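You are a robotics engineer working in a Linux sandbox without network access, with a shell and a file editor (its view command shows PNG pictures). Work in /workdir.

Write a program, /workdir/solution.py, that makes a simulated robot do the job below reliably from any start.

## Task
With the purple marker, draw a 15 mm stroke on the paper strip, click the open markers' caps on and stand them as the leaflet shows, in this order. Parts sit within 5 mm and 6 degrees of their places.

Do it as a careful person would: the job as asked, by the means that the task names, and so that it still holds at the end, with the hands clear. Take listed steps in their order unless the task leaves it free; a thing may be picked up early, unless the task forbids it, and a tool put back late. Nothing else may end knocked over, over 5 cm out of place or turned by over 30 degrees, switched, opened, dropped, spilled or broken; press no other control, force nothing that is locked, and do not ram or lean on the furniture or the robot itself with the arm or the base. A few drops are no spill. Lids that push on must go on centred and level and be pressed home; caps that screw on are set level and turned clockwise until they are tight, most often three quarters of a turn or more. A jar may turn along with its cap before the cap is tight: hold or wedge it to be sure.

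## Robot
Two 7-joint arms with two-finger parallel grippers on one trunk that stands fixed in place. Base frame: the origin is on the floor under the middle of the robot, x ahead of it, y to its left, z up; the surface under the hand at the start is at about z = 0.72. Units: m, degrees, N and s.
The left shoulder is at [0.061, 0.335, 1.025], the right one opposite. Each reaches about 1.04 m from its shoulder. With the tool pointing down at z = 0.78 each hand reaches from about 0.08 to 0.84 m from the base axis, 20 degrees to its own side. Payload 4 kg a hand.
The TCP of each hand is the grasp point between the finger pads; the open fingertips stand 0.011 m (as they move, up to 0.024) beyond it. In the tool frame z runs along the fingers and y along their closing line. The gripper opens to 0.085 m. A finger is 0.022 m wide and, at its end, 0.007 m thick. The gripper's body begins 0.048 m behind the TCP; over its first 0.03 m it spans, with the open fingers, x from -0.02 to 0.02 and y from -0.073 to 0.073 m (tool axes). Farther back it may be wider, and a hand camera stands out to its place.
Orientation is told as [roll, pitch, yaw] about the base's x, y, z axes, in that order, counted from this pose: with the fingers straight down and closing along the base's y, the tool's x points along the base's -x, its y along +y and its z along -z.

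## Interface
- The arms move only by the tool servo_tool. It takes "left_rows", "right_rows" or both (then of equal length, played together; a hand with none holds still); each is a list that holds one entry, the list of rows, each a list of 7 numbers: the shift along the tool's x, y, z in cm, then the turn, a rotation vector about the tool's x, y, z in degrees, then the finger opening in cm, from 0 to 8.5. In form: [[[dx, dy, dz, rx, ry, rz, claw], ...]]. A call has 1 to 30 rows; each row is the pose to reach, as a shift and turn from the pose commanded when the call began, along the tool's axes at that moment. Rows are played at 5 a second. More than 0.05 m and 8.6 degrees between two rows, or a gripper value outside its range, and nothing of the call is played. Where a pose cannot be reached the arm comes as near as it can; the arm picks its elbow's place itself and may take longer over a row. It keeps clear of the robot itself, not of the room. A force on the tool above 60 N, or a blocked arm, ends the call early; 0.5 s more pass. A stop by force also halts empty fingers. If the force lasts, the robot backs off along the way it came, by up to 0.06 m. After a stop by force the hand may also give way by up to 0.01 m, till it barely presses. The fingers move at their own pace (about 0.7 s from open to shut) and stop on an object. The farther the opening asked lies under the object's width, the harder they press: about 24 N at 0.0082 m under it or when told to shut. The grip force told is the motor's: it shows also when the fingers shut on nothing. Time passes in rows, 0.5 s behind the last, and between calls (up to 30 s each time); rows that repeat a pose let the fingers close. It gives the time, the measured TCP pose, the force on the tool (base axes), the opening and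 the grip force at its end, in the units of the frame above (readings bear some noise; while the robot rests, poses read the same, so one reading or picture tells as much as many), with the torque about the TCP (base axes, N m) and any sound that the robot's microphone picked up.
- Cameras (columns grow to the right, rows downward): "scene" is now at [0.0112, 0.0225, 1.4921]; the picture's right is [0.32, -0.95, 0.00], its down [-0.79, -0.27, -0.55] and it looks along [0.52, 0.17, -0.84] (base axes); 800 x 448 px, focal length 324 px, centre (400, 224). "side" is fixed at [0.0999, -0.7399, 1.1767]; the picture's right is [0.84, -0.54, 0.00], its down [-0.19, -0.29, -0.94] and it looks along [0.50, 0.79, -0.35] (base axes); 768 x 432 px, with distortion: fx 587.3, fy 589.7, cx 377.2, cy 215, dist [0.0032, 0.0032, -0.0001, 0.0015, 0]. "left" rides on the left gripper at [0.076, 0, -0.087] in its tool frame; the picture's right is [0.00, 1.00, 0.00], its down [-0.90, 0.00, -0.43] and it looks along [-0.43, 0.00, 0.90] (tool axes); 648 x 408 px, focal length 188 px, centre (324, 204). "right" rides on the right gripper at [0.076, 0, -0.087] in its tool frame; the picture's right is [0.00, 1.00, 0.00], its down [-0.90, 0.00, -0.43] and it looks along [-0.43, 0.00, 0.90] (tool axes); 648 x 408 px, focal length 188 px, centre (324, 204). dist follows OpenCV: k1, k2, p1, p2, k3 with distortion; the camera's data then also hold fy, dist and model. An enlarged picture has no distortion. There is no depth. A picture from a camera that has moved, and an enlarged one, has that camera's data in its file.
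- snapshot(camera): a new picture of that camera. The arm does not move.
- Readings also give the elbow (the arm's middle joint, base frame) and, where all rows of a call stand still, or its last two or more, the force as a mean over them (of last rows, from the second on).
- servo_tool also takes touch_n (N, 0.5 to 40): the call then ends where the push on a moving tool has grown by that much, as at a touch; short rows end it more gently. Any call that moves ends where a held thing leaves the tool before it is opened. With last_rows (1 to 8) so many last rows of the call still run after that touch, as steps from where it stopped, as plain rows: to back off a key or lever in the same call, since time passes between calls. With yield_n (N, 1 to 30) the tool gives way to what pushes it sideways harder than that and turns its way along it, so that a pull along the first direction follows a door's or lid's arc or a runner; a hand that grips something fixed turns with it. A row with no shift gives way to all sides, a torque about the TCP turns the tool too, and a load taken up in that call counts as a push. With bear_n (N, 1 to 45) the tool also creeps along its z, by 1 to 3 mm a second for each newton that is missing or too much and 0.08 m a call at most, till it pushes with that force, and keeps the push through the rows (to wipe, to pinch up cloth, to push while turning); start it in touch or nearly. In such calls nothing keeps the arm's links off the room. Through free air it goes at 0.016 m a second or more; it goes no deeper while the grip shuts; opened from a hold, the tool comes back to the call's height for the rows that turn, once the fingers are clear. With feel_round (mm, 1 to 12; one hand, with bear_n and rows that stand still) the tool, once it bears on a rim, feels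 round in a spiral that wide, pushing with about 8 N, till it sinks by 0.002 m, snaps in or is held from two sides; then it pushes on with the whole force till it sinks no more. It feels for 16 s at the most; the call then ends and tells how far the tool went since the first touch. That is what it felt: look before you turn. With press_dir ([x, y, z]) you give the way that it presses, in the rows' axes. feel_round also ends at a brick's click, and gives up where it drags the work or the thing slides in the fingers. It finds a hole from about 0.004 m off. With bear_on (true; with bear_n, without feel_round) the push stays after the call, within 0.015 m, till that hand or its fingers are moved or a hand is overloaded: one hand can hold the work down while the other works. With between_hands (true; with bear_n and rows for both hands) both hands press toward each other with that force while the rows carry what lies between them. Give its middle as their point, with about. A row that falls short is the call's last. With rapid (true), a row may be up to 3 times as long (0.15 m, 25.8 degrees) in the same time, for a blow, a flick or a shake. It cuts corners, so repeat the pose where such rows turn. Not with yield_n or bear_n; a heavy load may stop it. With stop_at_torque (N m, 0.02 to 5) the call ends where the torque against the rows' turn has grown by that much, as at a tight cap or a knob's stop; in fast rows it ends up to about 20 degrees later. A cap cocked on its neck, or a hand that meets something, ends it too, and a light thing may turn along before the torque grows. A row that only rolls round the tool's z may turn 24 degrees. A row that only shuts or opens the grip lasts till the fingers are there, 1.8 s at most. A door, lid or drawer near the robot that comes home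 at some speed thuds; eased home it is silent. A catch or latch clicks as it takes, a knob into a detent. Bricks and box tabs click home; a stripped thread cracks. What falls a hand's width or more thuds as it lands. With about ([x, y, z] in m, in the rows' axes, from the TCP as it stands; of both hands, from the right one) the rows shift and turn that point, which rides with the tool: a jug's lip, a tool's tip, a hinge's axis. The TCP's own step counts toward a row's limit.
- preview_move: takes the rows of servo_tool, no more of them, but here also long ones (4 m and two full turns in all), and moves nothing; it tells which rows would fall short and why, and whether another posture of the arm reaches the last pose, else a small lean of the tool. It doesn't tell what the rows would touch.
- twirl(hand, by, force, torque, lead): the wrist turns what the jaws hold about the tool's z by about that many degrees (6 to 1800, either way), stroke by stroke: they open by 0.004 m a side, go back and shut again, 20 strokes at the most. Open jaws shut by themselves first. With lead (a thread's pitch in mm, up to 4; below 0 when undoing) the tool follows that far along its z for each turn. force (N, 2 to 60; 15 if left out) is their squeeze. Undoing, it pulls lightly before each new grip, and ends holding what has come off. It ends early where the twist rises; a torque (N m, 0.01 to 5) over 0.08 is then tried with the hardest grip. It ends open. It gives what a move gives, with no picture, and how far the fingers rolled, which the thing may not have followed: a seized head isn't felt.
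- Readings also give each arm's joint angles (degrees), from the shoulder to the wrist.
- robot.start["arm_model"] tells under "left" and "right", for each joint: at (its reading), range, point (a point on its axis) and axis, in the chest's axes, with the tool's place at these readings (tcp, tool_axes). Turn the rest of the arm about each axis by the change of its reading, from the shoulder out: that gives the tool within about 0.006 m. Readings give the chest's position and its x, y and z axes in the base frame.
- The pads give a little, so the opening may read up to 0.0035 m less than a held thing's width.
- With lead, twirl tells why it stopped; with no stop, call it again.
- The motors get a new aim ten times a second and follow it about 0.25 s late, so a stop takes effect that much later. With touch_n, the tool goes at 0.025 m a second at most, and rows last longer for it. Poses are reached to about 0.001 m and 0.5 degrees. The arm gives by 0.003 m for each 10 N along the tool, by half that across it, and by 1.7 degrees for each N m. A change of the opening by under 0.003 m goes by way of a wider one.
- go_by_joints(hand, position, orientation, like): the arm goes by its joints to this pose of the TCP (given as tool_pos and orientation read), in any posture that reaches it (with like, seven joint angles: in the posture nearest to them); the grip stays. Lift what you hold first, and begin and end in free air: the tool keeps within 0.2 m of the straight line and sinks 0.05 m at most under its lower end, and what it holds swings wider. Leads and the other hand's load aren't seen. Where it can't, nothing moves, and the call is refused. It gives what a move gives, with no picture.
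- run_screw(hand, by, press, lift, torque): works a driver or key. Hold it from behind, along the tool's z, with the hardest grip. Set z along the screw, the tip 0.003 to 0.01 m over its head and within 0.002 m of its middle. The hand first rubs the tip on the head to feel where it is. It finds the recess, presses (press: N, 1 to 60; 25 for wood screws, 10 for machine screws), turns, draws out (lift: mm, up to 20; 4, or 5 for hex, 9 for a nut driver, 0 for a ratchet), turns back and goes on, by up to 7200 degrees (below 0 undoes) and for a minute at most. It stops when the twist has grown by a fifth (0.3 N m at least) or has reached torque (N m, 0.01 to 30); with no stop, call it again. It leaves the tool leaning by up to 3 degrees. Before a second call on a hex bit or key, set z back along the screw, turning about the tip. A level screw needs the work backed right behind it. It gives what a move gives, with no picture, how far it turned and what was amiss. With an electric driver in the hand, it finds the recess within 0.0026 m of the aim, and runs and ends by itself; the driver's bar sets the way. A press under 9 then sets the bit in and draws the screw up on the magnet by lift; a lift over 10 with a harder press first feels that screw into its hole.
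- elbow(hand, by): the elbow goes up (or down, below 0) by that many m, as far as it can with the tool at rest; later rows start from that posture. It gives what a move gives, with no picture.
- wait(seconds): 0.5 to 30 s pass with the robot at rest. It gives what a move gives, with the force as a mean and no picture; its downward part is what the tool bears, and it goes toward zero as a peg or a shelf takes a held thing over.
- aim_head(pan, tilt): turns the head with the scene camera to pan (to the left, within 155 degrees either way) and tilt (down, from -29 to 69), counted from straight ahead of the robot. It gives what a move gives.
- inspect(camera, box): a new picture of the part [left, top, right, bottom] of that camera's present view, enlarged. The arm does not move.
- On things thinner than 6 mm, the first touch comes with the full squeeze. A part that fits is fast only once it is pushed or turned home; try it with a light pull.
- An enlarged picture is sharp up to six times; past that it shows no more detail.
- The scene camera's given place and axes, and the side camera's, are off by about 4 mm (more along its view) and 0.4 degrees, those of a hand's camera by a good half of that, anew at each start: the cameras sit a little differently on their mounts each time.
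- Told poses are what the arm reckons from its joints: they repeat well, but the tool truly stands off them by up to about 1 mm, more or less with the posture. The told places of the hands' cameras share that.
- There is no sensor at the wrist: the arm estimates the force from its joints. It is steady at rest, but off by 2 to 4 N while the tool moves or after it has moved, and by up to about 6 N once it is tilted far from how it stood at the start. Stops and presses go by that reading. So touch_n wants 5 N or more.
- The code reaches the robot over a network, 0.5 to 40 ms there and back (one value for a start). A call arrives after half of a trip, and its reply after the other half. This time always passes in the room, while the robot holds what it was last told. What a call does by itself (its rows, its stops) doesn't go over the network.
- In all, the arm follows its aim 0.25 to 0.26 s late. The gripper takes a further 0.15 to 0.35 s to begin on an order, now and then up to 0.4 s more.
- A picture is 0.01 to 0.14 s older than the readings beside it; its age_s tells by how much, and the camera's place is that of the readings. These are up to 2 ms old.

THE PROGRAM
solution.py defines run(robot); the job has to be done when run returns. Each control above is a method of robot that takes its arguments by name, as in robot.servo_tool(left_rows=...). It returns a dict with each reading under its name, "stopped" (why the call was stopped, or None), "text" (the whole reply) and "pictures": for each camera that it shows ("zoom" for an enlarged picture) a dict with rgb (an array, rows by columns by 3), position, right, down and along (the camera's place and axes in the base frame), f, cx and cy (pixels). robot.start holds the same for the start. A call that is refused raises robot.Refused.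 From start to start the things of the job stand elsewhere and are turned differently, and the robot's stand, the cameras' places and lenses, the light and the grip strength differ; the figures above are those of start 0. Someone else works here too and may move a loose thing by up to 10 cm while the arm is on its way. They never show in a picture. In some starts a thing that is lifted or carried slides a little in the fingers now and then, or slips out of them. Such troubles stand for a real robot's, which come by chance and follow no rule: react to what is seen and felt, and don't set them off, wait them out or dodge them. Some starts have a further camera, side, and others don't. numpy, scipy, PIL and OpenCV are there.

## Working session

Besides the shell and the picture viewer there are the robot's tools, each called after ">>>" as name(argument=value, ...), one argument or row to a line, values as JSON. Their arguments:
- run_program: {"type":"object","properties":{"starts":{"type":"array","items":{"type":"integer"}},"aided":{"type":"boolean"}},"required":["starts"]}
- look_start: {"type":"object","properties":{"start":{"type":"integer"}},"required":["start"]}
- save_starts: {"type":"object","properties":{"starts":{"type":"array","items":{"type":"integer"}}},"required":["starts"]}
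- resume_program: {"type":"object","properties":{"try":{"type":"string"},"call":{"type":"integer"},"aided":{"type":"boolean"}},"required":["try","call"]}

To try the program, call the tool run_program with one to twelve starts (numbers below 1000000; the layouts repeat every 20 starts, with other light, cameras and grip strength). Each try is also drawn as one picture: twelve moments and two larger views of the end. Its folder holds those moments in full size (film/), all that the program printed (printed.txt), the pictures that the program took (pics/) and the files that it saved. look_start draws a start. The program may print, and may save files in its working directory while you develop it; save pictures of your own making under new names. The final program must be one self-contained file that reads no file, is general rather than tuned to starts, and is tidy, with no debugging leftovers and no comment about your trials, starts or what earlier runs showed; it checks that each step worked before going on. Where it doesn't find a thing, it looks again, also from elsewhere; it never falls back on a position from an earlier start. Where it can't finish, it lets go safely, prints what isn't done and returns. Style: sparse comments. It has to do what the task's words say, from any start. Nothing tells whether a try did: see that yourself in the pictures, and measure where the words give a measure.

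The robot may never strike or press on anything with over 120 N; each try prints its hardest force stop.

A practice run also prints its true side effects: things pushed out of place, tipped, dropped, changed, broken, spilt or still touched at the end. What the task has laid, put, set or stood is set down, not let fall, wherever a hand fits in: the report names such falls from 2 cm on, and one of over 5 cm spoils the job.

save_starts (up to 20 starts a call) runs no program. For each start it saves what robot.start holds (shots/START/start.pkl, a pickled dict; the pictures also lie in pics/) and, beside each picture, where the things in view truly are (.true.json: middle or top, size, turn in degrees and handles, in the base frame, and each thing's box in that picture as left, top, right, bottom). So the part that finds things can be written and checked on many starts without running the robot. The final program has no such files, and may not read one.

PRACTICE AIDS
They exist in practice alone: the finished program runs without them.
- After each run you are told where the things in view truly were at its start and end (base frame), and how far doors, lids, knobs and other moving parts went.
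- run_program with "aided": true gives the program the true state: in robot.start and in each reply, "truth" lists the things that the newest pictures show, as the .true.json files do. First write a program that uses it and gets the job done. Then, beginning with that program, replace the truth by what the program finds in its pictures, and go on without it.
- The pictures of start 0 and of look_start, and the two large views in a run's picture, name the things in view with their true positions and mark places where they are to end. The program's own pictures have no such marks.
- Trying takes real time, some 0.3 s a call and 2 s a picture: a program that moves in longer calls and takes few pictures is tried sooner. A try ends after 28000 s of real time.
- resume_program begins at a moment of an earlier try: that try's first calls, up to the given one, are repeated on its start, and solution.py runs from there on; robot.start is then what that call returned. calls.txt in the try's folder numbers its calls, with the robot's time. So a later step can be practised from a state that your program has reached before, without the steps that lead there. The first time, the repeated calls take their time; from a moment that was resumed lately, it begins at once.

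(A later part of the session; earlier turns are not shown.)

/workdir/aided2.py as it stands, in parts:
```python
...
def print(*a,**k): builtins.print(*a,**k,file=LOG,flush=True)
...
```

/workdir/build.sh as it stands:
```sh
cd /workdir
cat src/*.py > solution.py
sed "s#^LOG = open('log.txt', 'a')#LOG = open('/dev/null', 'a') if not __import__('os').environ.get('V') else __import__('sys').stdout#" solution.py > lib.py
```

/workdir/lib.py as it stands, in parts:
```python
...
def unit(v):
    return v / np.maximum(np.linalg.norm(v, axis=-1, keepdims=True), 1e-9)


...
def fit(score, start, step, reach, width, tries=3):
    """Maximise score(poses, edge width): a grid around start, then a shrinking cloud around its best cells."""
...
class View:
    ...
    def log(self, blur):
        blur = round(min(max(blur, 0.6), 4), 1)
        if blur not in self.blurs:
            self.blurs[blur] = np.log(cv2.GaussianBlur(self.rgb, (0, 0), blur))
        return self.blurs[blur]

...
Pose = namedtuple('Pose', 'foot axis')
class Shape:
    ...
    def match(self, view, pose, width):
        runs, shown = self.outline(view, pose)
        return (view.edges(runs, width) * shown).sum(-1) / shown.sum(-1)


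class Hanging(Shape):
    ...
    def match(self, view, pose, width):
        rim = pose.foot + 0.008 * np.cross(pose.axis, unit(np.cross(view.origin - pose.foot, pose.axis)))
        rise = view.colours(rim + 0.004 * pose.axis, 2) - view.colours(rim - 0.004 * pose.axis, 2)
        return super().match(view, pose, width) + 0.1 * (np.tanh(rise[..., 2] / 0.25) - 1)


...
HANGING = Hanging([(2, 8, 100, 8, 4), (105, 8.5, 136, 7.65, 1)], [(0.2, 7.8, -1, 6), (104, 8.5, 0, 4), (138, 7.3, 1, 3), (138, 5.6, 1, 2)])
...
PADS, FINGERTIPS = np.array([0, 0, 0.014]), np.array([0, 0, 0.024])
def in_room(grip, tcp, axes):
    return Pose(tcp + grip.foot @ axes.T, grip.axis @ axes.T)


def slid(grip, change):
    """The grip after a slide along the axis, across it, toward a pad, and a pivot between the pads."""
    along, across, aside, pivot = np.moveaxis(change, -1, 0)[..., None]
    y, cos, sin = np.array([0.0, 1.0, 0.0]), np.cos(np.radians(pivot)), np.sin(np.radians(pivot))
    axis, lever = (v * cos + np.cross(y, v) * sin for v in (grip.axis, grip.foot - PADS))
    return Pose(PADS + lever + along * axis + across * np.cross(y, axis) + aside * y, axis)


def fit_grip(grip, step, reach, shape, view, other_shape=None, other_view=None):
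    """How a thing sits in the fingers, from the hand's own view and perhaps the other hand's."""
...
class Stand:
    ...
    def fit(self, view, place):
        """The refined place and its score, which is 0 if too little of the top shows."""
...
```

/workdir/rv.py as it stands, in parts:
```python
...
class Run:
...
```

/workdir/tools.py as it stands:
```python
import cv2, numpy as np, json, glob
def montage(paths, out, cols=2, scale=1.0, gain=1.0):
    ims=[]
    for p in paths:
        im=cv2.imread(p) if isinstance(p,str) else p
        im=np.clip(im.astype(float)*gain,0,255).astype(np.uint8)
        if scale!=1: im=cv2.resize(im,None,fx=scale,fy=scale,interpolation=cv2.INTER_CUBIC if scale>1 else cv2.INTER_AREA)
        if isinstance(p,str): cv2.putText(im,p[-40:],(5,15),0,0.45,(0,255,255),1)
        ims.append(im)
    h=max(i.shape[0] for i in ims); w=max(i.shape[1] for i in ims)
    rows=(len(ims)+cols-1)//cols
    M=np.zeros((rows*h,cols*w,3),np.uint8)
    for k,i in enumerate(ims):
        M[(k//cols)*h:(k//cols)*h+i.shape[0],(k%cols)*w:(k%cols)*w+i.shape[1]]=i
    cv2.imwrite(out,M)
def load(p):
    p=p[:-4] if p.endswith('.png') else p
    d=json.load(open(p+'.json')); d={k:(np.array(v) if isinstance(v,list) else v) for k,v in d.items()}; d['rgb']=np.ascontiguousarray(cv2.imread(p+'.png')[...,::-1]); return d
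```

```bash
cd /workdir; grep -v "joints\|^[0-9/p]*   " runs/030_start402/log.txt | cut -c1-230 | sed -n 25,130p; cat rv.py
```

```text
027/p8 purple cap close [608.4 453.3 728. ] 0.5748
030/p8 left gap 0.0163
040/p11 purple marker examine [ 527.2 -128.2  738.8   -3.7]
040/p11 purple marker close [ 528.2 -128.8  738.5   -3.8] 0.7466 purple 0.04598
043/p11 right gap 0.0152
049/p13 meet ([-57.7  -0.2  16.1] [ 1.     0.    -0.004]) 0.5593 ([-7.9 -0.1 36.9] [ 0.341  0.    -0.94 ]) 0.6643
051/p13 click [  0.2  -0.5 -30.3] snap [-1.1, 2.3, 10.2]
055/p13 ARMED ('dump', 'right', 'withdrawL', 1, 0.05, [0.5, -0.02, 0.755, 170, 0])
058/p13 FAULT slip ['dump', 'right', 'withdrawL', 1, 0.05, [0.5, -0.02, 0.755, 170, 0]] [500. -20. 755.]
060/p13 SETBACK ('purple',) the right hand lost its load
075/p14 purple fallen capped marker [489.6 -19.2 729.  170.3] 0.6002 0.09531
075/p14 purple fallen capped marker [477.3 -51.6 728.9 129.5] 0.3172 0.09264
079/p15 purple capped marker examine [489.6 -19.2 729.  170.3]
079/p15 purple capped marker close [490.9 -20.4 728.3 170.6] 0.6948 purple 0.128
082/p15 right gap 0.0152
085/p16 slot 5 5 -0.1265 [ 0.3 -0.6 -0.1]
089/p16 right not arrived [0.4 1.2 8.5] 
089/p16 purple laid [ 0.4  1.2 -0.5] [0.9, -0.6, 1.7]
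092/p17 purple capped marker examine [ 528.5 -129.5  738.5   -3.9]
092/p17 purple capped marker close [ 529.2 -129.   738.7   -3.9] 0.7537 purple 0.1111
095/p18 yellow cap [0.59] [562.2 413.6 728. ]
095/p18 orange cap [0.54] [604.  369.5 728. ]
095/p18 pink cap [0.45] [567.6 498.6 728. ]
095/p18 lime cap [0.5] [559.4 371.8 728. ]
095/p18 teal cap [0.46] [612.3 495.  728. ]
095/p18 brown cap [0.43, 0.34] [606.7 411.1 728. ]
095/p18 grey cap [0.45] [565.1 456.6 728. ]
098/p19 yellow cap close [561.9 414.6 728. ] 0.6849
101/p19 left gap 0.0167
101/p19 ARMED ('slip', 'left', 'takeL', 2, 0.03)
102/p19 FAULT slip ['slip', 'left', 'takeL', 2, 0.03] [557.6 416.6 795.2]
104/p19 SETBACK ('yellow',) the left hand lost its load
117/p20 yellow fallen cap [569.1 408.5 728.4 140.5] 0.4309 0.2709
117/p20 yellow fallen cap [555.1 413.1 728.9 176.2] 0.3622 0.2056
117/p20 yellow fallen cap [612.7 361.6 728.3 321.1] 0.3719 0.4566
121/p21 yellow cap examine [569.1 408.5 728.4 140.5]
121/p21 yellow cap close [573.1 405.2 725.2 319.2] 0.4669 yellow 0.04393
122/p21 left not arrived [ 3.3 -4.  -0.4] [26.3, 66.4, 113.8, 73.9, -71.8, 117.5, -175.1]
126/p22 yellow cap examine [573.1 405.2 725.2 319.2]
126/p22 yellow cap close [565.1 412.9 725.4 316.9] 0.5211 lime 0.7462
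128/p22 left not arrived [0.2 0.1 6.9] 
130/p22 left gap 0.0167
138/p24 yellow marker examine [ 521.3 -221.3  738.5   -3.7]
138/p24 yellow marker close [ 521.8 -221.9  738.5   -3.8] 0.7449 yellow 0.05083
141/p24 right gap 0.0152
147/p26 meet ([-57.6  -0.1  16.3] [ 1.     0.    -0.009]) 0.4774 ([-18.5  -0.   10. ] [ 1.     0.    -0.003]) 0.4619
152/p28 meet ([-57.7  -0.1  16.4] [ 1.     0.    -0.006]) 0.4622 ([-17.7   0.1   8.5] [0.999 0.    0.037]) 0.4861
154/p28 click [ -0.2  -0.1 -38. ] None [-1.8, -3.3, 4.8]
155/p28 SETBACK ('yellow',) the yellow cap did not click on
171/p30 meet ([-57.8  -0.2  16.8] [ 1.    0.   -0.01]) 0.516 ([-17.9  -0.2   6.2] [0.999 0.    0.044]) 0.4952
173/p30 click [  0.2   0.1 -38. ] None [-3.1, -1.1, 6.2]
174/p30 SETBACK ('yellow',) the yellow cap did not click on
190/p32 meet ([-57.8  -0.2  16.9] [ 1.     0.    -0.008]) 0.5413 ([-18.3  -0.2   6.4] [ 0.999  0.    -0.052]) 0.5016
192/p32 click [ -0.1  -0.1 -38. ] None [-3.2, 0.1, 1.8]
193/p32 SETBACK ('yellow',) the yellow cap did not click on
209/p34 meet ([-58.   -0.2  16.7] [ 1.     0.    -0.007]) 0.5312 ([-16.2  -0.1   4.8] [ 0.997  0.    -0.075]) 0.4941
211/p34 click [ -0.2   0.1 -38. ] None [-3.4, 0.1, 2.5]
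212/p34 SETBACK ('yellow',) the yellow cap did not click on
228/p36 meet ([-58.1  -0.2  17. ] [ 1.     0.    -0.007]) 0.5301 ([-15.6   0.1   5.4] [ 0.995  0.    -0.101]) 0.4726
230/p36 click [  0.1  -0.  -38. ] None [-2.0, -0.4, 2.9]
231/p36 SETBACK ('yellow',) the yellow cap did not click on
245/p36 left not arrived [ 2.2  1.5 27.6] 
290/p37 yellow cap [] None
290/p37 orange cap [0.56] [604.5 369.2 728. ]
290/p37 pink cap [0.44] [568.1 498.5 728. ]
290/p37 lime cap [0.51] [559.8 371.8 728. ]
290/p37 teal cap [0.46] [612.2 494.8 728. ]
290/p37 brown cap [0.45] [606.9 410.7 728. ]
290/p37 grey cap [0.39, 0.27] [565.  456.2 728. ]
292/p38 yellow cap [0.38] [576.5 434.8 728. ]
292/p38 orange cap [0.59] [603.5 369.2 728. ]
292/p38 pink cap [0.45, 0.22] [568.3 498.2 728. ]
292/p38 lime cap [0.51] [559.3 371.9 728. ]
292/p38 teal cap [0.43] [612.  495.2 728. ]
292/p38 brown cap [0.46] [606.7 410.5 728. ]
292/p38 grey cap [0.45, 0.35] [565.8 455.8 728. ]
294/p39 yellow cap [0.4] [576.8 434.2 728. ]
294/p39 orange cap [0.57] [604.3 369.  728. ]
294/p39 pink cap [0.44] [567.8 498.3 728. ]
294/p39 lime cap [0.51] [559.8 371.4 728. ]
294/p39 teal cap [0.47] [612.1 494.3 728. ]
294/p39 brown cap [0.46] [607.1 410.4 728. ]
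294/p39 grey cap [0.44] [565.4 456.3 728. ]
297/p40 yellow cap close [578.7 433.3 728. ] 0
297/p40 SETBACK ('yellow',) the yellow cap is not where it was
310/p41 yellow cap [0.2] [576.4 435.  728. ]
310/p41 orange cap [0.55] [603.9 369.4 728. ]
310/p41 pink cap [0.45] [567.5 498.5 728. ]
310/p41 lime cap [0.5] [559.7 371.8 728. ]
310/p41 teal cap [0.46] [611.8 494.7 728. ]
310/p41 brown cap [0.47] [606.7 410.7 728. ]
310/p41 grey cap [0.46] [565.3 456.1 728. ]
313/p42 yellow cap close [579.4 432.7 728. ] 0
313/p42 SETBACK ('yellow',) the yellow cap is not where it was
326/p43 yellow cap [-0.02] [576.8 434.8 728. ]
326/p43 orange cap [0.58] [603.9 368.8 728. ]
326/p43 pink cap [0.45] [567.8 498.7 728. ]
326/p43 lime cap [0.5] [560.  371.9 728. ]
326/p43 teal cap [0.48] [612.4 494.8 728. ]
326/p43 brown cap [0.47] [606.8 410.8 728. ]
326/p43 grey cap [0.4] [565.  456.1 728. ]
329/p44 yellow cap close [578.7 433.6 728. ] 0
329/p44 SETBACK ('yellow',) the yellow cap is not where it was
342/p45 yellow cap [-0.22] [576.2 435.2 728. ]
342/p45 orange cap [0.57] [603.6 369.1 728. ]
342/p45 pink cap [0.45] [567.5 498.8 728. ]
# run viewer: Run('016_start113')(k, 'left') -> View of k-th zoom picture; CLI: python3 rv.py run cols scale k k k
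from lib import *
from tools import *
from dd import show
import re,sys,time
class Run:
    def __init__(s,name):
        s.dir=sorted(glob.glob(f'runs/{name}*'))[-1] if not name.startswith('runs') else name; s.P=sorted(glob.glob(s.dir+'/pics/*zoom.png'),key=lambda p:int(p.split('/')[-1].split('_')[0]))
        s.log=open(s.dir+'/log.txt').read(); s.cal={m[0]:(eval(m[2]),eval(m[1])) for m in re.findall(r'(left|right) white (\[.*?\]) mount (\[.*?\])',s.log)}
    def __call__(s,k,arm='left'): return View(load(s.P[k]),*s.cal.get(arm,()))
if __name__=='__main__':
    r=Run(sys.argv[1]); montage([show(r(int(k)),None,1,k) for k in sys.argv[4:]],'tmp/a.png',int(sys.argv[2]),float(sys.argv[3]))
```

```bash
cd /workdir && python3 rv.py 030_start402 3 0.8 20 21 22 25 26 28
```

```text
(no output)
```

View /workdir/tmp/a.png

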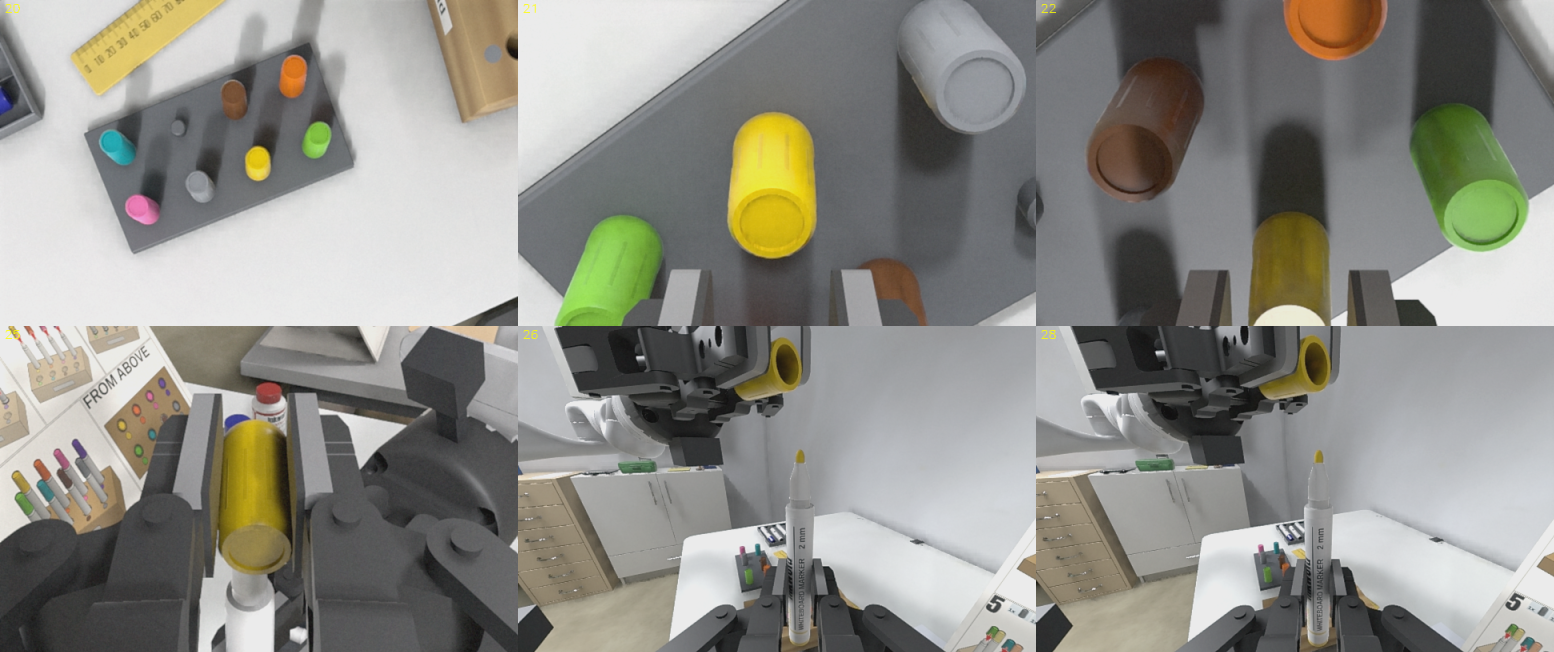

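```bash
cd /workdir && for d in runs/029_start32*; do grep -h -B1 -A1 "regrip" $d/log.txt | grep -v "not arrived" | cut -c1-150; done; echo; grep -v "joints\|^[0-9/p]*   " runs/030_start407/log.txt | cut -c1-250 | grep -n "hole\|depth\|SETBACK\|FAULT\|pass" | tail -40
```

```text
132/p31 yellow laid [ 0.6 -0.4  5.3] [-0.4, -0.7, 0.5]
134/p32 yellow regrip ([-57.    0.1  15.9] [1.    0.    0.002]) 0.6769
136/p32   >> servo_tool t 255.2 stopped in row 9 (right hand): the force on the tool changed by as much as was asked; the commanded pose now lies on t
376/p79 grey laid [0.1 1.9 6.6] [-1.3, 0.5, 3.2]
378/p80 grey regrip ([-56.8   0.   16.3] [ 1.     0.    -0.021]) 0.6105
380/p80   >> servo_tool t 698.6 stopped in row 8 (right hand): the force on the tool changed by as much as was asked; the commanded pose now lies on t
403/p83 grey laid [-0.8  1.6  3.3] [-0.7, 0.9, 3.8]
405/p84 grey regrip ([-56.6   0.2  14.8] [ 1.     0.    -0.026]) 0.4992
407/p84   >> servo_tool t 757.4 stopped in row 9 (right hand): the force on the tool changed by as much as was asked; the commanded pose now lies on t
084/p21 purple laid [-0.7  0.1  4.6] [-2.0, 2.4, 0.7]
086/p22 purple regrip ([-58.   -0.1  14.4] [1.    0.    0.006]) 0.6236
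088/p22   >> servo_tool t 161.1 stopped in row 10 (right hand): the force on the tool changed by as much as was asked; the commanded pose now lies on 
--
262/p58 lime laid [0.9 1.3 5.1] [-0.3, 2.6, 1.7]
264/p59 lime regrip ([-57.6  -0.1  13.8] [1.    0.    0.016]) 0.641
266/p59   >> servo_tool t 502 stopped in row 8 (right hand): the force on the tool changed by as much as was asked; the commanded pose now lies on the
--
266/p59 lime laid [-0.7  0.2  6.6] [0.3, 1.0, -0.8]
268/p60 lime regrip ([-56.9  -0.1  13.4] [1.    0.    0.001]) 0.6423
270/p60   >> servo_tool t 506.8 stopped in row 9 (right hand): the force on the tool changed by as much as was asked; the commanded pose now lies on t
--
404/p88 grey laid [1.5 0.3 6.7] [-1.1, 1.0, 1.1]
406/p89 grey regrip ([-57.6  -0.1  14.6] [ 1.     0.    -0.002]) 0.635
408/p89   >> servo_tool t 759.6 stopped in row 9 (right hand): the force on the tool changed by as much as was asked; the commanded pose now lies on t

31:043/p11 FAULT slip ['slip', 'right', 'takeR', 1, 0.03] [ 563.1 -125.   783.4]
32:045/p11 SETBACK ('purple',) the right hand lost its load
61:112/p23 FAULT slip ['slip', 'right', 'takeR', 3, 0.08] [ 568.9 -218.3  833.2]
62:114/p23 SETBACK ('yellow',) the right hand lost its load
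81:176/p35 purple before passing ([-58.   0.  15.] [ 1.  0. -0.])
82:176/p35 purple pass ([-58.6  -0.3  15.9] [1.    0.    0.015]) 0.5618
86:193/p38 purple hole [ 627.7  191.8  766.3 -173.7] 0.6117 0.8683 ([-44.1  -0.5 135.9] [ 0.342  0.    -0.94 ]) 0.511 off [-0.8  1.1  9.8]
87:195/p38 depth 0.0355 [0.5, 1.7, 1.7]
92:214/p43 yellow before passing ([-58.  -0.  15.] [ 1.  0. -0.])
93:214/p43 yellow pass ([-58.2  -0.4  16.5] [1.    0.    0.009]) 0.5847
97:231/p46 yellow hole [ 627.5  192.4  767.8 -173.8] 0.6075 0.8224 ([-43.2   0.3 133.2] [ 0.343  0.    -0.939]) 0.426 off [-2.6  0.1 11. ]
99:233/p46 depth -0.001779 [-0.9, 1.0, 2.0]
100:237/p48 yellow hole [ 628.   192.5  768.4 -173.7] 0.5579 0.827 ([-44.    0.5 134.2] [ 0.343  0.    -0.939]) 0.4472 off [-0.8  0.2  9.8]
102:239/p48 depth -0.0004603 [0.5, 1.8, 0.9]
103:243/p50 yellow hole [ 628.2  192.3  767.5 -173.6] 0.5609 0.8229 ([-45.    0.4 136. ] [ 0.344  0.    -0.939]) 0.4442 off [-0.6  0.3  9.8]
105:245/p50 depth 0.0007218 [-0.9, 1.2, 3.4]
106:248/p51 yellow hole [ 628.3  192.1  766.6 -173.1] 0.5443 0.8135 ([-45.2   0.5 136.3] [ 0.343  0.    -0.939]) 0.4545 off [-0.2 -0.2 12. ]
108:250/p51 depth 0.0002792 [0.3, 0.2, 0.7]
109:254/p53 yellow hole [ 627.8  192.5  767.2 -173.7] 0.5212 0.8156 ([-45.8   0.5 135.3] [ 0.351  0.    -0.936]) 0.4517 off [-1.1 -0.2 11.5]
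111:256/p53 depth 0.0003424 [-0.8, -0.6, 1.3]
112:260/p55 yellow hole [ 628.2  192.7  767.3 -173.5] 0.5415 0.8103 ([-46.5   0.5 135.6] [ 0.355  0.    -0.935]) 0.4619 off [-0.6 -0.4 11.2]
114:262/p55 depth 0.0009108 [-0.4, 1.5, 1.0]
115:263/p55 SETBACK ('yellow',) the yellow marker does not go into its hole
117:280/p58 yellow hole [ 628.   192.2  766.  -173.3] 0.5534 0.8053 ([-47.2   0.2 134.7] [ 0.365  0.    -0.931]) 0.4455 off [-3.2 -1.8 12.6]
118:283/p60 yellow hole [ 627.1  193.2  766.  -174.6] 0.5259 0.7878 ([-46.9  -0.4 133.8] [ 0.368  0.    -0.93 ]) 0.5161 off [ 1.3  1.7 13.4]
119:285/p60 depth 0.0355 [0.4, 2.9, 2.6]
```

```bash
cd /workdir && for n in 401 403 404 409 411; do echo == $n; grep -v "joints\|^[0-9/p]*   " runs/030_start$n/log.txt | cut -c1-200 | grep "laid\|depth\|SETBACK\|FAULT\|pass\|>> .*orce"; done
```

```text
== 401
062/p14 purple laid [-0.   1.2 -1.1] [-0.5, -1.7, 3.1]
103/p22 yellow laid [ 0.2  0.6 -1.3] [-1.3, -1.9, 2.6]
118/p25 FAULT slip ['slip', 'right', 'takeR', 3, 0.03] [ 554.3 -268.7  783.7]
120/p25 SETBACK ('purple',) the right hand lost its load
147/p29 purple before passing ([-58.   0.  15.] [1. 0. 0.])
147/p29 purple pass ([-59.8  -0.3  15.3] [1.    0.    0.022]) 0.6012
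166/p32 depth 0.0355 [-2.6, 0.3, 1.8]
185/p37 yellow before passing ([-58.  -0.  15.] [1. 0. 0.])
185/p37 yellow pass ([-58.7  -0.3  14.6] [1.    0.    0.016]) 0.6374
198/p38 FAULT slip ['slip', 'left', 'withdrawR', 2, np.float64(0.03)] [ 525.7   49.4 1029.2]
200/p38 SETBACK ('yellow',) the left hand lost its load
258/p56 depth 0.0355 [-0.6, 1.1, 3.5]
== 403
057/p14 FAULT move ['move', 'right', 'marker', 2, [0.03, -0.04]]
061/p14 purple laid [ 2.3  0.4 15.5] [-2.0, -0.6, 2.1]
061/p14 SETBACK ('purple',) the purple marker does not go into its slot
080/p16 purple laid [ 0.7  1.3 -0.6] [-1.0, -0.3, 2.0]
118/p24 FAULT move ['move', 'right', 'marker', 5, [-0.06, 0.05]]
122/p24 yellow laid [-0.4  0.8 14.9] [-1.1, 0.3, 1.7]
122/p24 SETBACK ('yellow',) the yellow marker does not go into its slot
143/p27 yellow laid [ 0.5  0.8 -0.4] [-1.2, 1.6, 2.6]
162/p32 purple before passing ([-58.  -0.  15.] [1. 0. 0.])
162/p32 purple pass ([-60.1  -0.3  16.2] [1.    0.    0.003]) 0.5621
181/p35 depth 0.0355 [-1.1, 1.2, 2.3]
200/p40 yellow before passing ([-58.  -0.  15.] [ 1. -0. -0.])
200/p40 yellow pass ([-58.3  -0.3  18.4] [ 1.     0.    -0.001]) 0.5733
214/p42 FAULT move ['move', 'left', 'stand', 3, [0.05, 0.06]]
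217/p43 SETBACK ('yellow',) the marker and its hole do not show
237/p46 depth 0.0355 [-0.2, 0.3, 1.2]
== 404
054/p13 FAULT slide ['slide', 'right', 'withdrawL', 1, 0.05, [0.006, 0, 0, 0]]
060/p14 purple laid [0.1 1.1 5.6] [0.6, -1.3, 0.6]
095/p21 FAULT slide ['slide', 'right', 'withdrawL', 2, 0.05, [0, 0.002, 0, 6]]
101/p22 yellow laid [1.4 1.9 3.3] [-0.1, -1.7, 0.5]
121/p27 purple before passing ([-58.   0.  15.] [ 1. -0.  0.])
121/p27 purple pass ([-58.6  -0.1   9.1] [ 0.997 -0.     0.071]) 0.5873
132/p28 FAULT slide ['slide', 'left', 'withdrawR', 1, np.float64(0.03), [0.004, 0, 0, 5]]
143/p31 depth 0.0355 [0.9, -1.8, 0.8]
156/p34 FAULT slide ['slide', 'right', 'takeR', 4, 0.05, [-0.007, 0, 0, 5]]
162/p36 yellow before passing ([-64.7   0.   20.7] [ 0.996  0.    -0.087])
162/p36 yellow pass ([-58.1  -0.3  17. ] [1.    0.    0.003]) 0.5845
181/p39 depth 0.0355 [-2.8, -0.9, 1.9]
== 409
023/p7 FAULT move ['move', 'left', 'cap', 1, [0.04, 0.04]]
026/p8 SETBACK ('purple',) the purple cap is not where it was
053/p13 FAULT move ['move', 'right', 'marker', 1, [0.0, 0.031]]
057/p14 SETBACK ('purple',) the purple marker is not where it was
096/p21 FAULT move ['move', 'right', 'marker', 3, [0.0, 0.031]]
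100/p21 purple laid [ 0.1  0.1 16.3] [-2.0, 0.4, 2.8]
100/p21 SETBACK ('purple',) the purple marker does not go into its slot
117/p22 purple laid [0.  0.7 0.2] [-1.5, -0.2, 1.8]
133/p26 FAULT move ['move', 'right', 'marker', 5, [0.02, 0.0]]
137/p27 SETBACK ('yellow',) the yellow marker is not where it was
175/p32 yellow laid [-0.4 -0.3  1.6] [-3.4, 2.0, 2.0]
194/p37 purple before passing ([-58.  -0.  15.] [1. 0. 0.])
194/p37 purple pass ([-57.9  -0.3  13.7] [1.    0.    0.009]) 0.5679
213/p40 depth 0.0355 [0.6, -0.6, 1.3]
232/p45 yellow before passing ([-58.   0.  15.] [ 1. -0.  0.])
232/p45 yellow pass ([-58.5  -0.4  16.1] [ 1.    -0.     0.012]) 0.5719
252/p48 depth 0.0355 [0.3, 0.4, 1.3]
== 411
029/p8 FAULT slide ['slide', 'left', 'takeL', 1, 0.03, [0.003, 0, 0, 8]]
059/p15 FAULT slide ['slide', 'right', 'withdrawL', 1, 0.05, [-0.01, 0, 0, 0]]
065/p16 purple laid [-0.2 -0.4  5. ] [0.4, -0.4, 1.8]
106/p25 FAULT slide ['slide', 'right', 'withdrawL', 2, 0.05, [0, 0, 0, -10]]
112/p26 yellow laid [ 0.8  0.6 10.9] [1.1, 0.1, 1.1]
112/p26 SETBACK ('yellow',) the yellow marker does not go into its slot
129/p27 yellow laid [0.6 1.4 3.8] [-0.4, 0.1, 2.0]
149/p32 purple before passing ([-58.  -0.  15.] [ 1. -0.  0.])
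149/p32 purple pass ([-57.9  -0.4  19.7] [ 1.     0.    -0.002]) 0.5305
168/p35 depth 0.0355 [0.0, -1.1, 2.6]
187/p40 yellow before passing ([-58.  -0.  15.] [ 1. -0. -0.])
187/p40 yellow pass ([-58.6  -0.4  17.2] [ 1.    -0.     0.002]) 0.5677
207/p43 depth 0.0355 [1.3, -1.6, 0.8]
```

```bash
cd /workdir && cat dd.py | sed -n 1,60p; grep "hole \[" runs/029*/log.txt | sed 's/.*start//' | awk '{print $1,$3}' | wc -l;  python3 rv.py 030_start407 3 0.8 46 48 50 55 58 60
```

```text
from lib import *
from tools import montage
import pickle,glob,time,os
np.set_printoptions(suppress=True,linewidth=200,precision=1)
RUNS=sorted(glob.glob('runs/01[34]_*'))
COL=['purple','yellow','orange','pink','lime','teal','brown','grey']
class Data:
    def __init__(s,run):
        s.run=run; s.name=run.split('start')[-1]; s.D=pickle.load(open(run+'/data.pkl','rb'))
        f=run+'/mount.pkl'
        if not os.path.exists(f): pickle.dump({k:fit_mount(View(s.D[k+'_survey']),0.085)[0] for k in 'LR'},open(f,'wb'))
        s.mount=pickle.load(open(f,'rb')); s.white={}
        for k in 'LR':
            v=View(s.D[k+'_survey']); g=np.stack(np.meshgrid(np.arange(.5,.8,.01),np.arange(-.15,.15,.01)+v.tcp[1],[TABLE]),-1).reshape(-1,3)
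            c=v.colours(g); b=c.sum(1); s.white[k]=np.exp(np.median(c[(b>np.percentile(b,50))&(b<np.percentile(b,90))],0))
    def __call__(s,key):
        k='R' if key.endswith(('R','_tray')) or key.startswith('R_') else 'L'
        v=View(s.D[key],s.mount[k],s.white[k]); v.truth=s.D[key]['truth']; v.gap=s.D[key]['gap']; return v
def show(v,runs=None,S=1,text=''):
    im=np.clip(v.rgb/np.percentile(v.rgb,97),0,1)**0.7*235; im=cv2.resize(im.astype(np.uint8)[...,::-1],None,fx=S,fy=S,interpolation=cv2.INTER_CUBIC).copy()
    for R in ([] if runs is None else runs if isinstance(runs,list) else [runs]):
        for r in v.project(R): cv2.polylines(im,[((r*S-0.5)*16).astype(np.int32)],False,(0,0,255),1,cv2.LINE_AA,4)
    cv2.putText(im,text,(5,15),0,0.5,(0,255,255),1); return im
86
```

View /workdir/tmp/a.png

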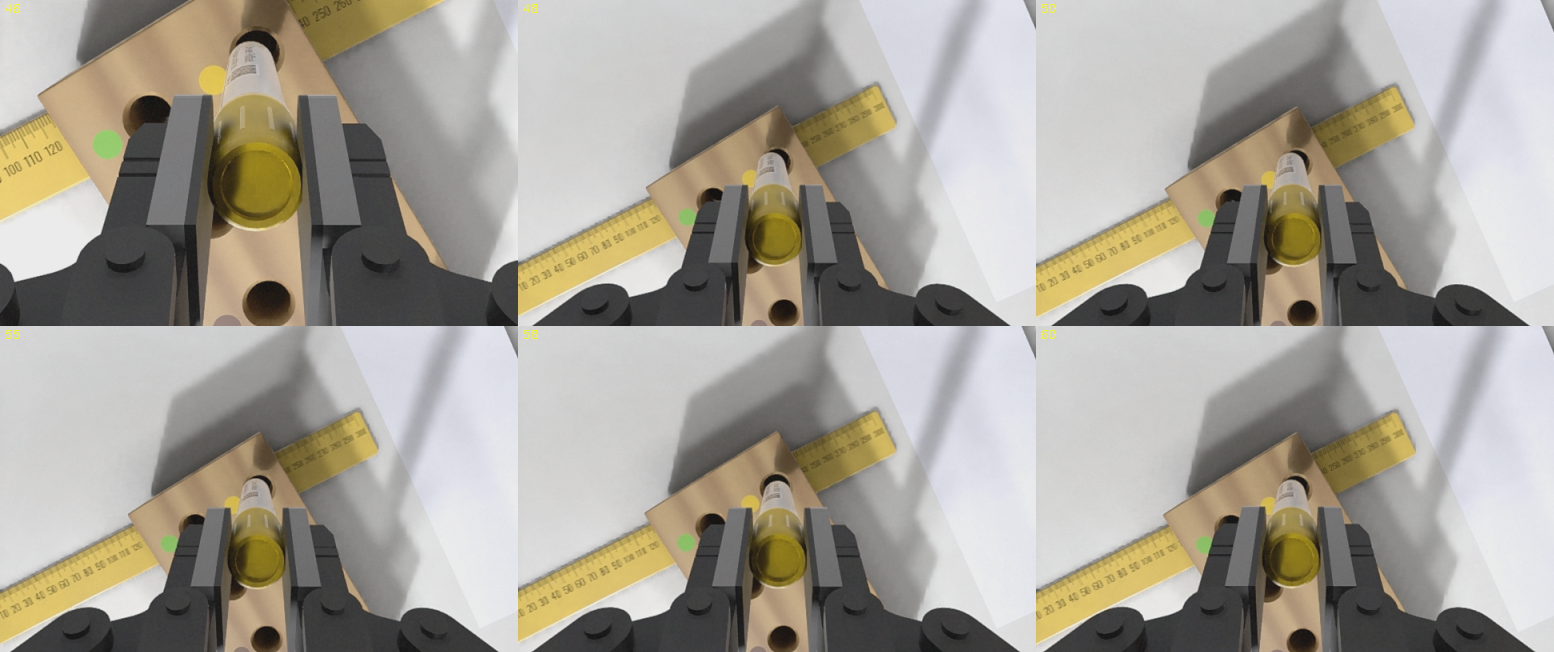

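```bash
cd /workdir && sh build.sh && cat > t50.py <<'E'
from rv import *
from multiprocessing import Pool
def slid5(grip, change):
    along, across, aside, pivot, roll = np.moveaxis(change, -1, 0)[..., None]
    g = slid(grip, change[..., :4]); y=np.array([0,1.,0])
    lean = np.radians(roll) * y
    return Pose(g.foot + lean * np.sum((g.foot - PADS) * g.axis, -1, keepdims=True), unit(g.axis + lean))
def fit5(grip, view, us):
    usual=np.array([0.004,0.0015,0.0005,2.5,us])
    def score(c,width): return HANGING.match(view,in_room(slid5(grip,c),view.tcp,view.tool),width)-np.log1p((c/usual)**2).sum(1)*0.01
    c,v=fit(score,np.zeros(5),np.array([0.002,0.0015,0.0004,0.6,0.5]),[4,2,0,8,1],0.0008,tries=4)
    return slid5(grip,c),v,c
def job(d):
    r=Run(d); out=[]; L=r.log.split('\n')
    for i,l in enumerate(L):
        m=re.match(r'\d+/p(\d+) (\w+) hole \[(.*?)\] (\S+) (\S+) \(\[(.*?)\] \[(.*?)\]\) (\S+) off',l)
        if not m: continue
        k=int(m[1]); 
        if 'WIDE' in L[i-1] or 'WIDE' in L[i-2] or float(m[4])==0: k-=1
        foot=np.array(m[6].split(),float)/1000; ax=unit(np.array(m[7].split(),float))
        nxt=[x for x in L[i+1:i+5] if 'depth' in x or ' hole [' in x]
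        res=nxt[0].split()[2] if nxt and 'depth' in nxt[0] else '-'
        best=None
        for kk in (k,k-1,k+1):
            v=r(kk)
            if best is None or v.f>best.f*1.2 and np.linalg.norm(v.tcp-best.tcp)<0.001: best=v
        v=best
        g0=Pose(foot*[1,0,1],ax)
        g4,s4=fit_grip(g0,[0.002,0.0015,0.0004,0.6],[4,2,0,12],HANGING,v)
        g5,s5,c=fit5(g0,v,0.7)
        out.append((d[-3:],m[2],k,res,round(s4,3),round(s5,3),np.round((g5.foot-g4.foot)*1000,1).tolist(),round(c[2]*1000,2),round(c[4],2)))
    return out
if __name__=='__main__':
    for o in Pool(6).map(job,['runs/030_start407']+sorted(glob.glob('runs/029*'))):
        for x in o: print(*x)
E
nproc; time python3 t50.py
```

```text
2
407 purple 38 0.0355 0.513 0.64 [1.3, -0.5, -2.8] 0.06 0.51
407 yellow 46 -0.001779 0.424 0.595 [-0.5, -2.6, 1.7] 0.12 1.14
407 yellow 48 -0.0004603 0.441 0.585 [0.8, -0.7, -1.7] 0.14 1.05
407 yellow 50 0.0007218 0.441 0.589 [0.7, -2.5, -1.0] 0.2 1.08
407 yellow 51 0.0002792 0.45 0.571 [0.3, -2.4, -0.6] 0.13 1.03
407 yellow 53 0.0003424 0.467 0.591 [-0.3, -1.3, 0.4] 0.13 0.78
407 yellow 55 0.0009108 0.478 0.597 [3.8, -0.5, -7.4] -0.08 0.64
407 yellow 58 - 0.494 0.589 [4.1, -0.3, -8.2] -0.04 0.51
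407 yellow 60 0.0355 0.522 0.616 [1.3, -0.7, -2.3] -0.07 0.45
320 purple 92 0.0355 0.606 0.608 [-0.3, 0.3, 0.1] 0.0 -0.15
320 yellow 101 0.0355 0.634 0.634 [0.0, 0.0, -0.0] 0.12 -0.01
320 orange 110 - 0.606 0.631 [-1.4, -0.3, 2.5] 0.05 0.18
320 orange 112 0.0355 0.614 0.627 [-1.8, -0.2, 3.3] 0.07 0.18
320 pink 121 0.0355 0.551 0.576 [-0.8, -0.1, 1.3] 0.09 0.2
320 lime 130 0.0355 0.616 0.633 [-0.5, -0.2, 1.3] 0.15 0.25
320 teal 139 0.0355 0.617 0.622 [0.0, 0.1, -0.2] 0.12 -0.07
320 brown 148 0.0355 0.522 0.605 [-0.1, -0.9, 0.0] 0.09 0.44
320 grey 158 0.0355 0.599 0.625 [-0.0, -0.3, 0.2] 0.1 0.2
321 purple 85 0.0355 0.496 0.603 [0.4, -0.6, -0.4] 0.19 0.47
321 yellow 94 0.0355 0.497 0.604 [0.4, -1.0, -0.5] 0.11 0.6
321 orange 103 0.0355 0.59 0.626 [-0.6, -0.4, 1.5] 0.18 0.32
321 pink 112 0.0355 0.497 0.583 [0.5, -0.5, -1.1] -0.01 0.4
321 lime 121 0.0355 0.541 0.62 [1.9, -0.5, -3.9] -0.1 0.41
321 teal 130 0.0355 0.515 0.629 [-0.3, -0.6, 0.8] 0.12 0.68
321 brown 139 0.0355 0.509 0.622 [0.4, -0.8, -0.5] 0.14 0.84
321 grey 149 0.0355 0.475 0.597 [0.8, -0.9, -1.1] 0.14 0.87
322 purple 88 0.0355 0.579 0.635 [-0.3, -0.4, 0.3] -0.07 0.31
322 yellow 97 0.0355 0.573 0.595 [-0.1, -0.4, -0.2] -0.17 0.21
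322 orange 106 0.0355 0.596 0.63 [0.2, 0.4, -0.4] -0.11 -0.26
322 pink 115 0.0355 0.563 0.563 [-0.0, 0.0, -0.0] -0.23 -0.1
322 lime 124 0.0355 0.609 0.61 [-0.1, 0.1, 0.1] -0.18 -0.06
322 teal 133 0.0355 0.598 0.621 [0.4, 0.4, -0.2] -0.07 -0.19
322 brown 142 0.0355 0.531 0.601 [0.1, -0.6, -0.4] -0.04 0.47
322 grey 152 0.0355 0.508 0.565 [-3.4, -0.5, 6.7] -0.1 0.41
324 purple 92 0.0355 0.538 0.624 [0.6, -0.5, -1.1] 0.01 0.46
324 yellow 101 0.0355 0.603 0.625 [0.6, -0.2, -1.1] -0.03 0.26
324 orange 110 0.0355 0.459 0.62 [0.9, -1.8, -0.5] 0.03 0.92
324 pink 119 0.0355 0.515 0.596 [0.9, -0.5, -2.1] 0.02 0.45
324 lime 128 0.0355 0.612 0.622 [0.0, -0.2, -0.2] -0.12 0.1
324 teal 137 0.0355 0.523 0.608 [-0.1, -1.8, -0.5] 0.04 0.78
324 brown 146 0.0355 0.515 0.638 [1.6, -0.6, -3.6] 0.04 0.63
324 grey 156 0.0355 0.477 0.58 [0.2, -0.6, -0.5] -0.05 0.73
325 purple 87 0.0355 0.608 0.633 [0.1, -0.2, -0.3] 0.01 0.17
325 yellow 96 0.0355 0.634 0.644 [0.2, -0.2, -0.2] -0.01 0.14
325 orange 105 0.0355 0.648 0.649 [-0.2, -0.1, 0.5] -0.01 0.07
325 pink 114 0.0355 0.599 0.617 [-0.4, 0.3, 0.7] -0.09 -0.17
325 lime 123 0.0355 0.636 0.637 [-0.8, 0.0, 1.7] -0.17 -0.05
325 teal 132 0.0355 0.643 0.643 [0.0, 0.0, -0.0] -0.1 -0.02
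325 brown 141 0.0355 0.624 0.636 [-0.4, -0.3, 0.6] 0.01 0.16
325 grey 151 0.0355 0.463 0.582 [0.3, -1.6, -1.3] 0.02 0.74
326 purple 85 0.0355 0.503 0.633 [-0.6, -0.2, 1.7] 0.32 0.67
326 yellow 94 0.0355 0.585 0.614 [-0.3, -0.3, 0.3] 0.59 0.54
326 orange 103 0.0355 0.609 0.621 [0.2, -0.2, -0.4] 0.18 0.11
326 pink 112 0.0355 0.514 0.592 [0.8, -0.3, -1.5] 0.23 0.54
326 lime 121 0.0355 0.583 0.663 [-1.4, -0.6, 2.9] 0.27 0.71
326 teal 130 0.0355 0.604 0.661 [0.6, -0.3, -1.0] 0.22 0.35
326 brown 139 0.0355 0.556 0.629 [0.4, -0.4, -0.8] 0.21 0.45
326 grey 149 0.0355 0.51 0.613 [0.5, 0.5, -1.0] 0.16 -0.48
327 purple 97 0.0355 0.634 0.639 [0.1, -0.1, -0.2] -0.18 0.08
327 yellow 107 0.0355 0.508 0.604 [0.1, -0.3, -0.3] -0.19 0.63
327 orange 116 - 0.477 0.539 [-0.6, -1.7, 0.4] -0.09 0.73
327 orange 118 0.0355 0.503 0.59 [0.2, -0.3, -0.4] -0.16 0.63
327 pink 127 0.0355 0.586 0.593 [0.1, -0.2, -0.4] -0.2 0.11
327 lime 136 0.0355 0.497 0.606 [-0.6, -0.3, 1.3] -0.05 0.71
327 teal 145 -0.002575 0.482 0.603 [-0.2, -1.9, 0.6] -0.07 0.78
327 teal 148 0.0355 0.498 0.597 [-1.4, -0.3, 3.3] -0.08 0.72
327 brown 157 - 0.48 0.585 [1.4, -0.4, -2.9] -0.11 0.53
327 brown 159 0.0355 0.519 0.615 [2.5, -0.1, -5.1] -0.13 0.48
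327 grey 169 0.0355 0.454 0.531 [-0.3, -1.0, 0.7] -0.02 0.57
328 purple 91 0.0355 0.493 0.594 [-0.7, -1.4, 0.8] -0.12 0.64
328 yellow 100 - 0.49 0.573 [-0.0, -0.8, -0.3] 0.05 0.9
328 yellow 102 0.0355 0.462 0.599 [2.0, -0.8, -4.6] -0.07 0.94
328 orange 111 0.0355 0.585 0.645 [0.2, -0.3, -0.7] -0.07 0.48
328 pink 120 0.0355 0.552 0.599 [0.0, -0.6, -0.6] -0.16 0.45
328 lime 129 0.0355 0.548 0.609 [0.0, -0.4, -0.5] -0.09 0.4
328 teal 138 0.0355 0.524 0.61 [1.0, -0.5, -2.7] -0.17 0.65
328 brown 147 0.0355 0.569 0.626 [0.5, -0.3, -1.2] -0.28 0.25
328 grey 157 0.0355 0.523 0.588 [-0.2, -0.7, 0.3] -0.31 0.29
329 purple 85 0.0355 0.642 0.64 [0.0, 0.0, -0.0] -0.03 -0.04
329 yellow 94 0.0355 0.516 0.623 [0.2, -0.6, -1.0] 0.1 0.79
329 orange 103 0.0355 0.497 0.641 [-0.1, -2.0, 0.1] 0.26 0.95
329 pink 112 0.000429 0.478 0.613 [1.6, -1.9, -4.0] -0.05 0.8
329 pink 114 0.0355 0.502 0.612 [1.4, -0.5, -3.1] 0.04 0.68
329 lime 123 0.0355 0.593 0.631 [0.6, -0.3, -1.5] -0.02 0.29
329 teal 132 0.0355 0.592 0.638 [0.5, -0.2, -1.2] 0.12 0.35
329 brown 141 0.0355 0.567 0.653 [0.6, 0.7, -0.9] -0.07 -0.54
329 grey 151 0.0355 0.468 0.621 [1.6, -1.9, -3.3] 0.03 0.85
330 purple 152 0.03018 0.555 0.603 [-2.7, -0.4, 5.9] 0.01 0.42
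330 yellow 161 0.0355 0.591 0.62 [-0.1, -0.2, 0.6] -0.08 0.22
330 orange 170 0.0355 0.609 0.654 [1.2, 0.1, -2.7] -0.07 -0.32
330 pink 179 0.0355 0.513 0.625 [0.9, -0.6, -1.8] -0.04 0.63
330 lime 188 0.0355 0.637 0.651 [0.0, -0.2, 0.1] 0.11 0.12
330 teal 197 0.0355 0.624 0.636 [0.3, 0.2, -0.6] -0.02 -0.23
330 brown 206 0.0355 0.634 0.633 [0.1, 0.2, -0.2] 0.03 -0.19
330 grey 217 0.0355 0.607 0.643 [0.0, -0.4, -0.2] 0.01 0.26
real	0m26.900s
user	0m50.064s
sys	0m2.629s
```

```bash
cd /workdir && cat > t51.py <<'E'
from t50 import *
def views(d):
    r=Run(d); L=r.log.split('\n')
    for i,l in enumerate(L):
        m=re.match(r'\d+/p(\d+) (\w+) hole \[(.*?)\] (\S+) (\S+) \(\[(.*?)\] \[(.*?)\]\) (\S+) off',l)
        if not m: continue
        k=int(m[1]); vs=[r(kk) for kk in (k,k-1,k-2)]
        v=max([x for x in vs if np.linalg.norm(x.tcp-vs[0].tcp)<0.001],key=lambda x:x.f)
        nxt=[x for x in L[i+1:i+5] if 'depth' in x or ' hole [' in x]
        yield m[2],k,v,(nxt[0].split()[2] if nxt and 'depth' in nxt[0] else '-'),np.array(m[3].split(),float),Pose(np.array(m[6].split(),float)/1000,unit(np.array(m[7].split(),float)))
ax=np.array([.342,0,-.94]); G0=Pose(PADS-0.128*ax,ax)
def job2(d):
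    out=[]
    for name,k,v,res,pl,g in views(d):
        row=[]
        for a in range(-8,11,2):
            g1=Pose(G0.foot+a/1000*ax,ax)
            def score(c,width): return HANGING.match(v,in_room(slid5(g1,np.c_[0*c[:,0],c]),v.tcp,v.tool),width)
            c,s=fit(score,np.zeros(4),np.array([0.0015,0.0004,0.6,0.5]),[2,0,4,1],0.0008,tries=2)
            row.append(s)
        out.append((d[-3:],name,k,res,np.round((np.array(row)-max(row))*100).astype(int).tolist(),round(max(row),2)))
    return out
if __name__=='__main__':
    for o in Pool(2).map(job2,['runs/030_start407','runs/029_start321','runs/029_start322','runs/029_start327','runs/029_start329']):
        for x in o: print(*x)
E
time python3 t51.py
```

```text
407 purple 38 0.0355 [-11, -11, -8, -4, -1, 0, -2, -6, -7, -10] 0.65
407 yellow 46 -0.001779 [-7, -7, -3, 0, -1, 0, -2, -3, -2, -3] 0.6
407 yellow 48 -0.0004603 [-8, -7, -3, 0, -1, -1, -1, -2, -2, -3] 0.6
407 yellow 50 0.0007218 [-10, -6, -5, -2, 0, 0, -3, -4, -4, -5] 0.61
407 yellow 51 0.0002792 [-7, -6, -4, -1, 0, 0, -1, -2, -1, -3] 0.58
407 yellow 53 0.0003424 [-8, -4, -3, -2, -1, 0, -2, -4, -3, -5] 0.61
407 yellow 55 0.0009108 [-7, -4, -3, -1, 0, 0, -1, -2, -6, -6] 0.61
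407 yellow 58 - [-6, -3, -3, -1, 0, 0, -2, -3, -5, -6] 0.6
407 yellow 60 0.0355 [-9, -6, -5, -2, -2, 0, -2, -3, -8, -5] 0.62
321 purple 86 0.0355 [-9, -6, -5, -2, 0, 0, -2, -4, -5, -6] 0.6
321 yellow 95 0.0355 [-5, -5, -2, -1, 0, -1, -3, -5, -4, -6] 0.61
321 orange 104 0.0355 [-10, -9, -4, -2, 0, -2, -5, -6, -7, -8] 0.63
321 pink 113 0.0355 [-6, -6, -6, -2, 0, -1, -1, -6, -5, -7] 0.58
321 lime 122 0.0355 [-7, -5, -1, -1, 0, 0, 0, -3, -4, -6] 0.63
321 teal 131 0.0355 [-8, -6, -3, -2, 0, -1, -2, -4, -3, -5] 0.64
321 brown 140 0.0355 [-11, -10, -4, -2, 0, 0, -1, -3, -3, -4] 0.64
321 grey 150 0.0355 [-9, -9, -7, -4, 0, 0, -2, -4, -5, -7] 0.6
322 purple 89 0.0355 [-9, -6, -4, 0, -2, -4, -7, -11, -6, -11] 0.64
322 yellow 98 0.0355 [-8, -5, -2, -1, 0, -2, -4, -6, -4, -8] 0.6
322 orange 107 0.0355 [-11, -9, -4, -2, -1, 0, -3, -7, -7, -9] 0.63
322 pink 116 0.0355 [-8, -6, -4, -2, 0, 0, 0, -3, -5, -6] 0.56
322 lime 125 0.0355 [-8, -8, -5, -1, 0, -1, -4, -5, -5, -7] 0.61
322 teal 134 0.0355 [-10, -7, -5, -2, 0, -1, -4, -5, -5, -9] 0.62
322 brown 143 0.0355 [-8, -7, -3, -1, 0, 0, -2, -2, -3, -4] 0.61
322 grey 153 0.0355 [-8, -6, -4, -1, -1, 0, -3, -3, -2, -7] 0.57
327 purple 98 0.0355 [-9, -5, -4, -1, 0, -3, -4, -8, -9, -9] 0.64
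327 yellow 108 0.0355 [-7, -4, -3, -2, 0, 0, -2, -5, -5, -6] 0.61
327 orange 117 - [-7, -6, -2, -1, 0, 0, -1, -4, -1, -2] 0.55
327 orange 119 0.0355 [-6, -4, -2, 0, 0, -1, -2, -4, -4, -4] 0.6
327 pink 128 0.0355 [-6, -6, -5, -4, 0, 0, -3, -3, -4, -6] 0.59
327 lime 137 0.0355 [-10, -7, -4, -2, 0, -1, -4, -4, -6, -6] 0.62
327 teal 146 -0.002575 [-8, -7, -2, 0, 0, -1, -4, -5, -5, -5] 0.61
327 teal 149 0.0355 [-7, -5, -3, 0, 0, -2, -4, -7, -5, -6] 0.6
327 brown 158 - [-13, -10, -5, -3, 0, -1, -2, -5, -8, -5] 0.59
327 brown 160 0.0355 [-11, -6, -5, -4, 0, -1, -2, -6, -6, -6] 0.63
327 grey 170 0.0355 [-4, -4, -6, -2, 0, 0, -2, -5, -7, -3] 0.54
329 purple 86 0.0355 [-7, -5, -2, -1, 0, -1, -1, -6, -6, -7] 0.64
329 yellow 95 0.0355 [-8, -6, -4, -2, 0, -1, -3, -5, -5, -5] 0.63
329 orange 104 0.0355 [-12, -9, -3, -3, -1, 0, -1, -3, -5, -5] 0.65
329 pink 113 0.000429 [-9, -11, -8, -6, -4, -3, 0, -2, -6, -7] 0.64
329 pink 115 0.0355 [-10, -10, -7, -5, -3, -1, 0, -1, -8, -7] 0.63
329 lime 124 0.0355 [-7, -7, -4, -2, 0, 0, -1, -2, -5, -6] 0.63
329 teal 133 0.0355 [-9, -5, -2, -1, 0, 0, -1, -5, -5, -7] 0.63
329 brown 142 0.0355 [-13, -11, -5, -3, -1, 0, -2, -3, -5, -6] 0.66
329 grey 152 0.0355 [-12, -12, -9, -9, -6, -3, 0, 0, -3, -10] 0.63
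real	0m22.967s
user	0m41.119s
sys	0m0.338s
```

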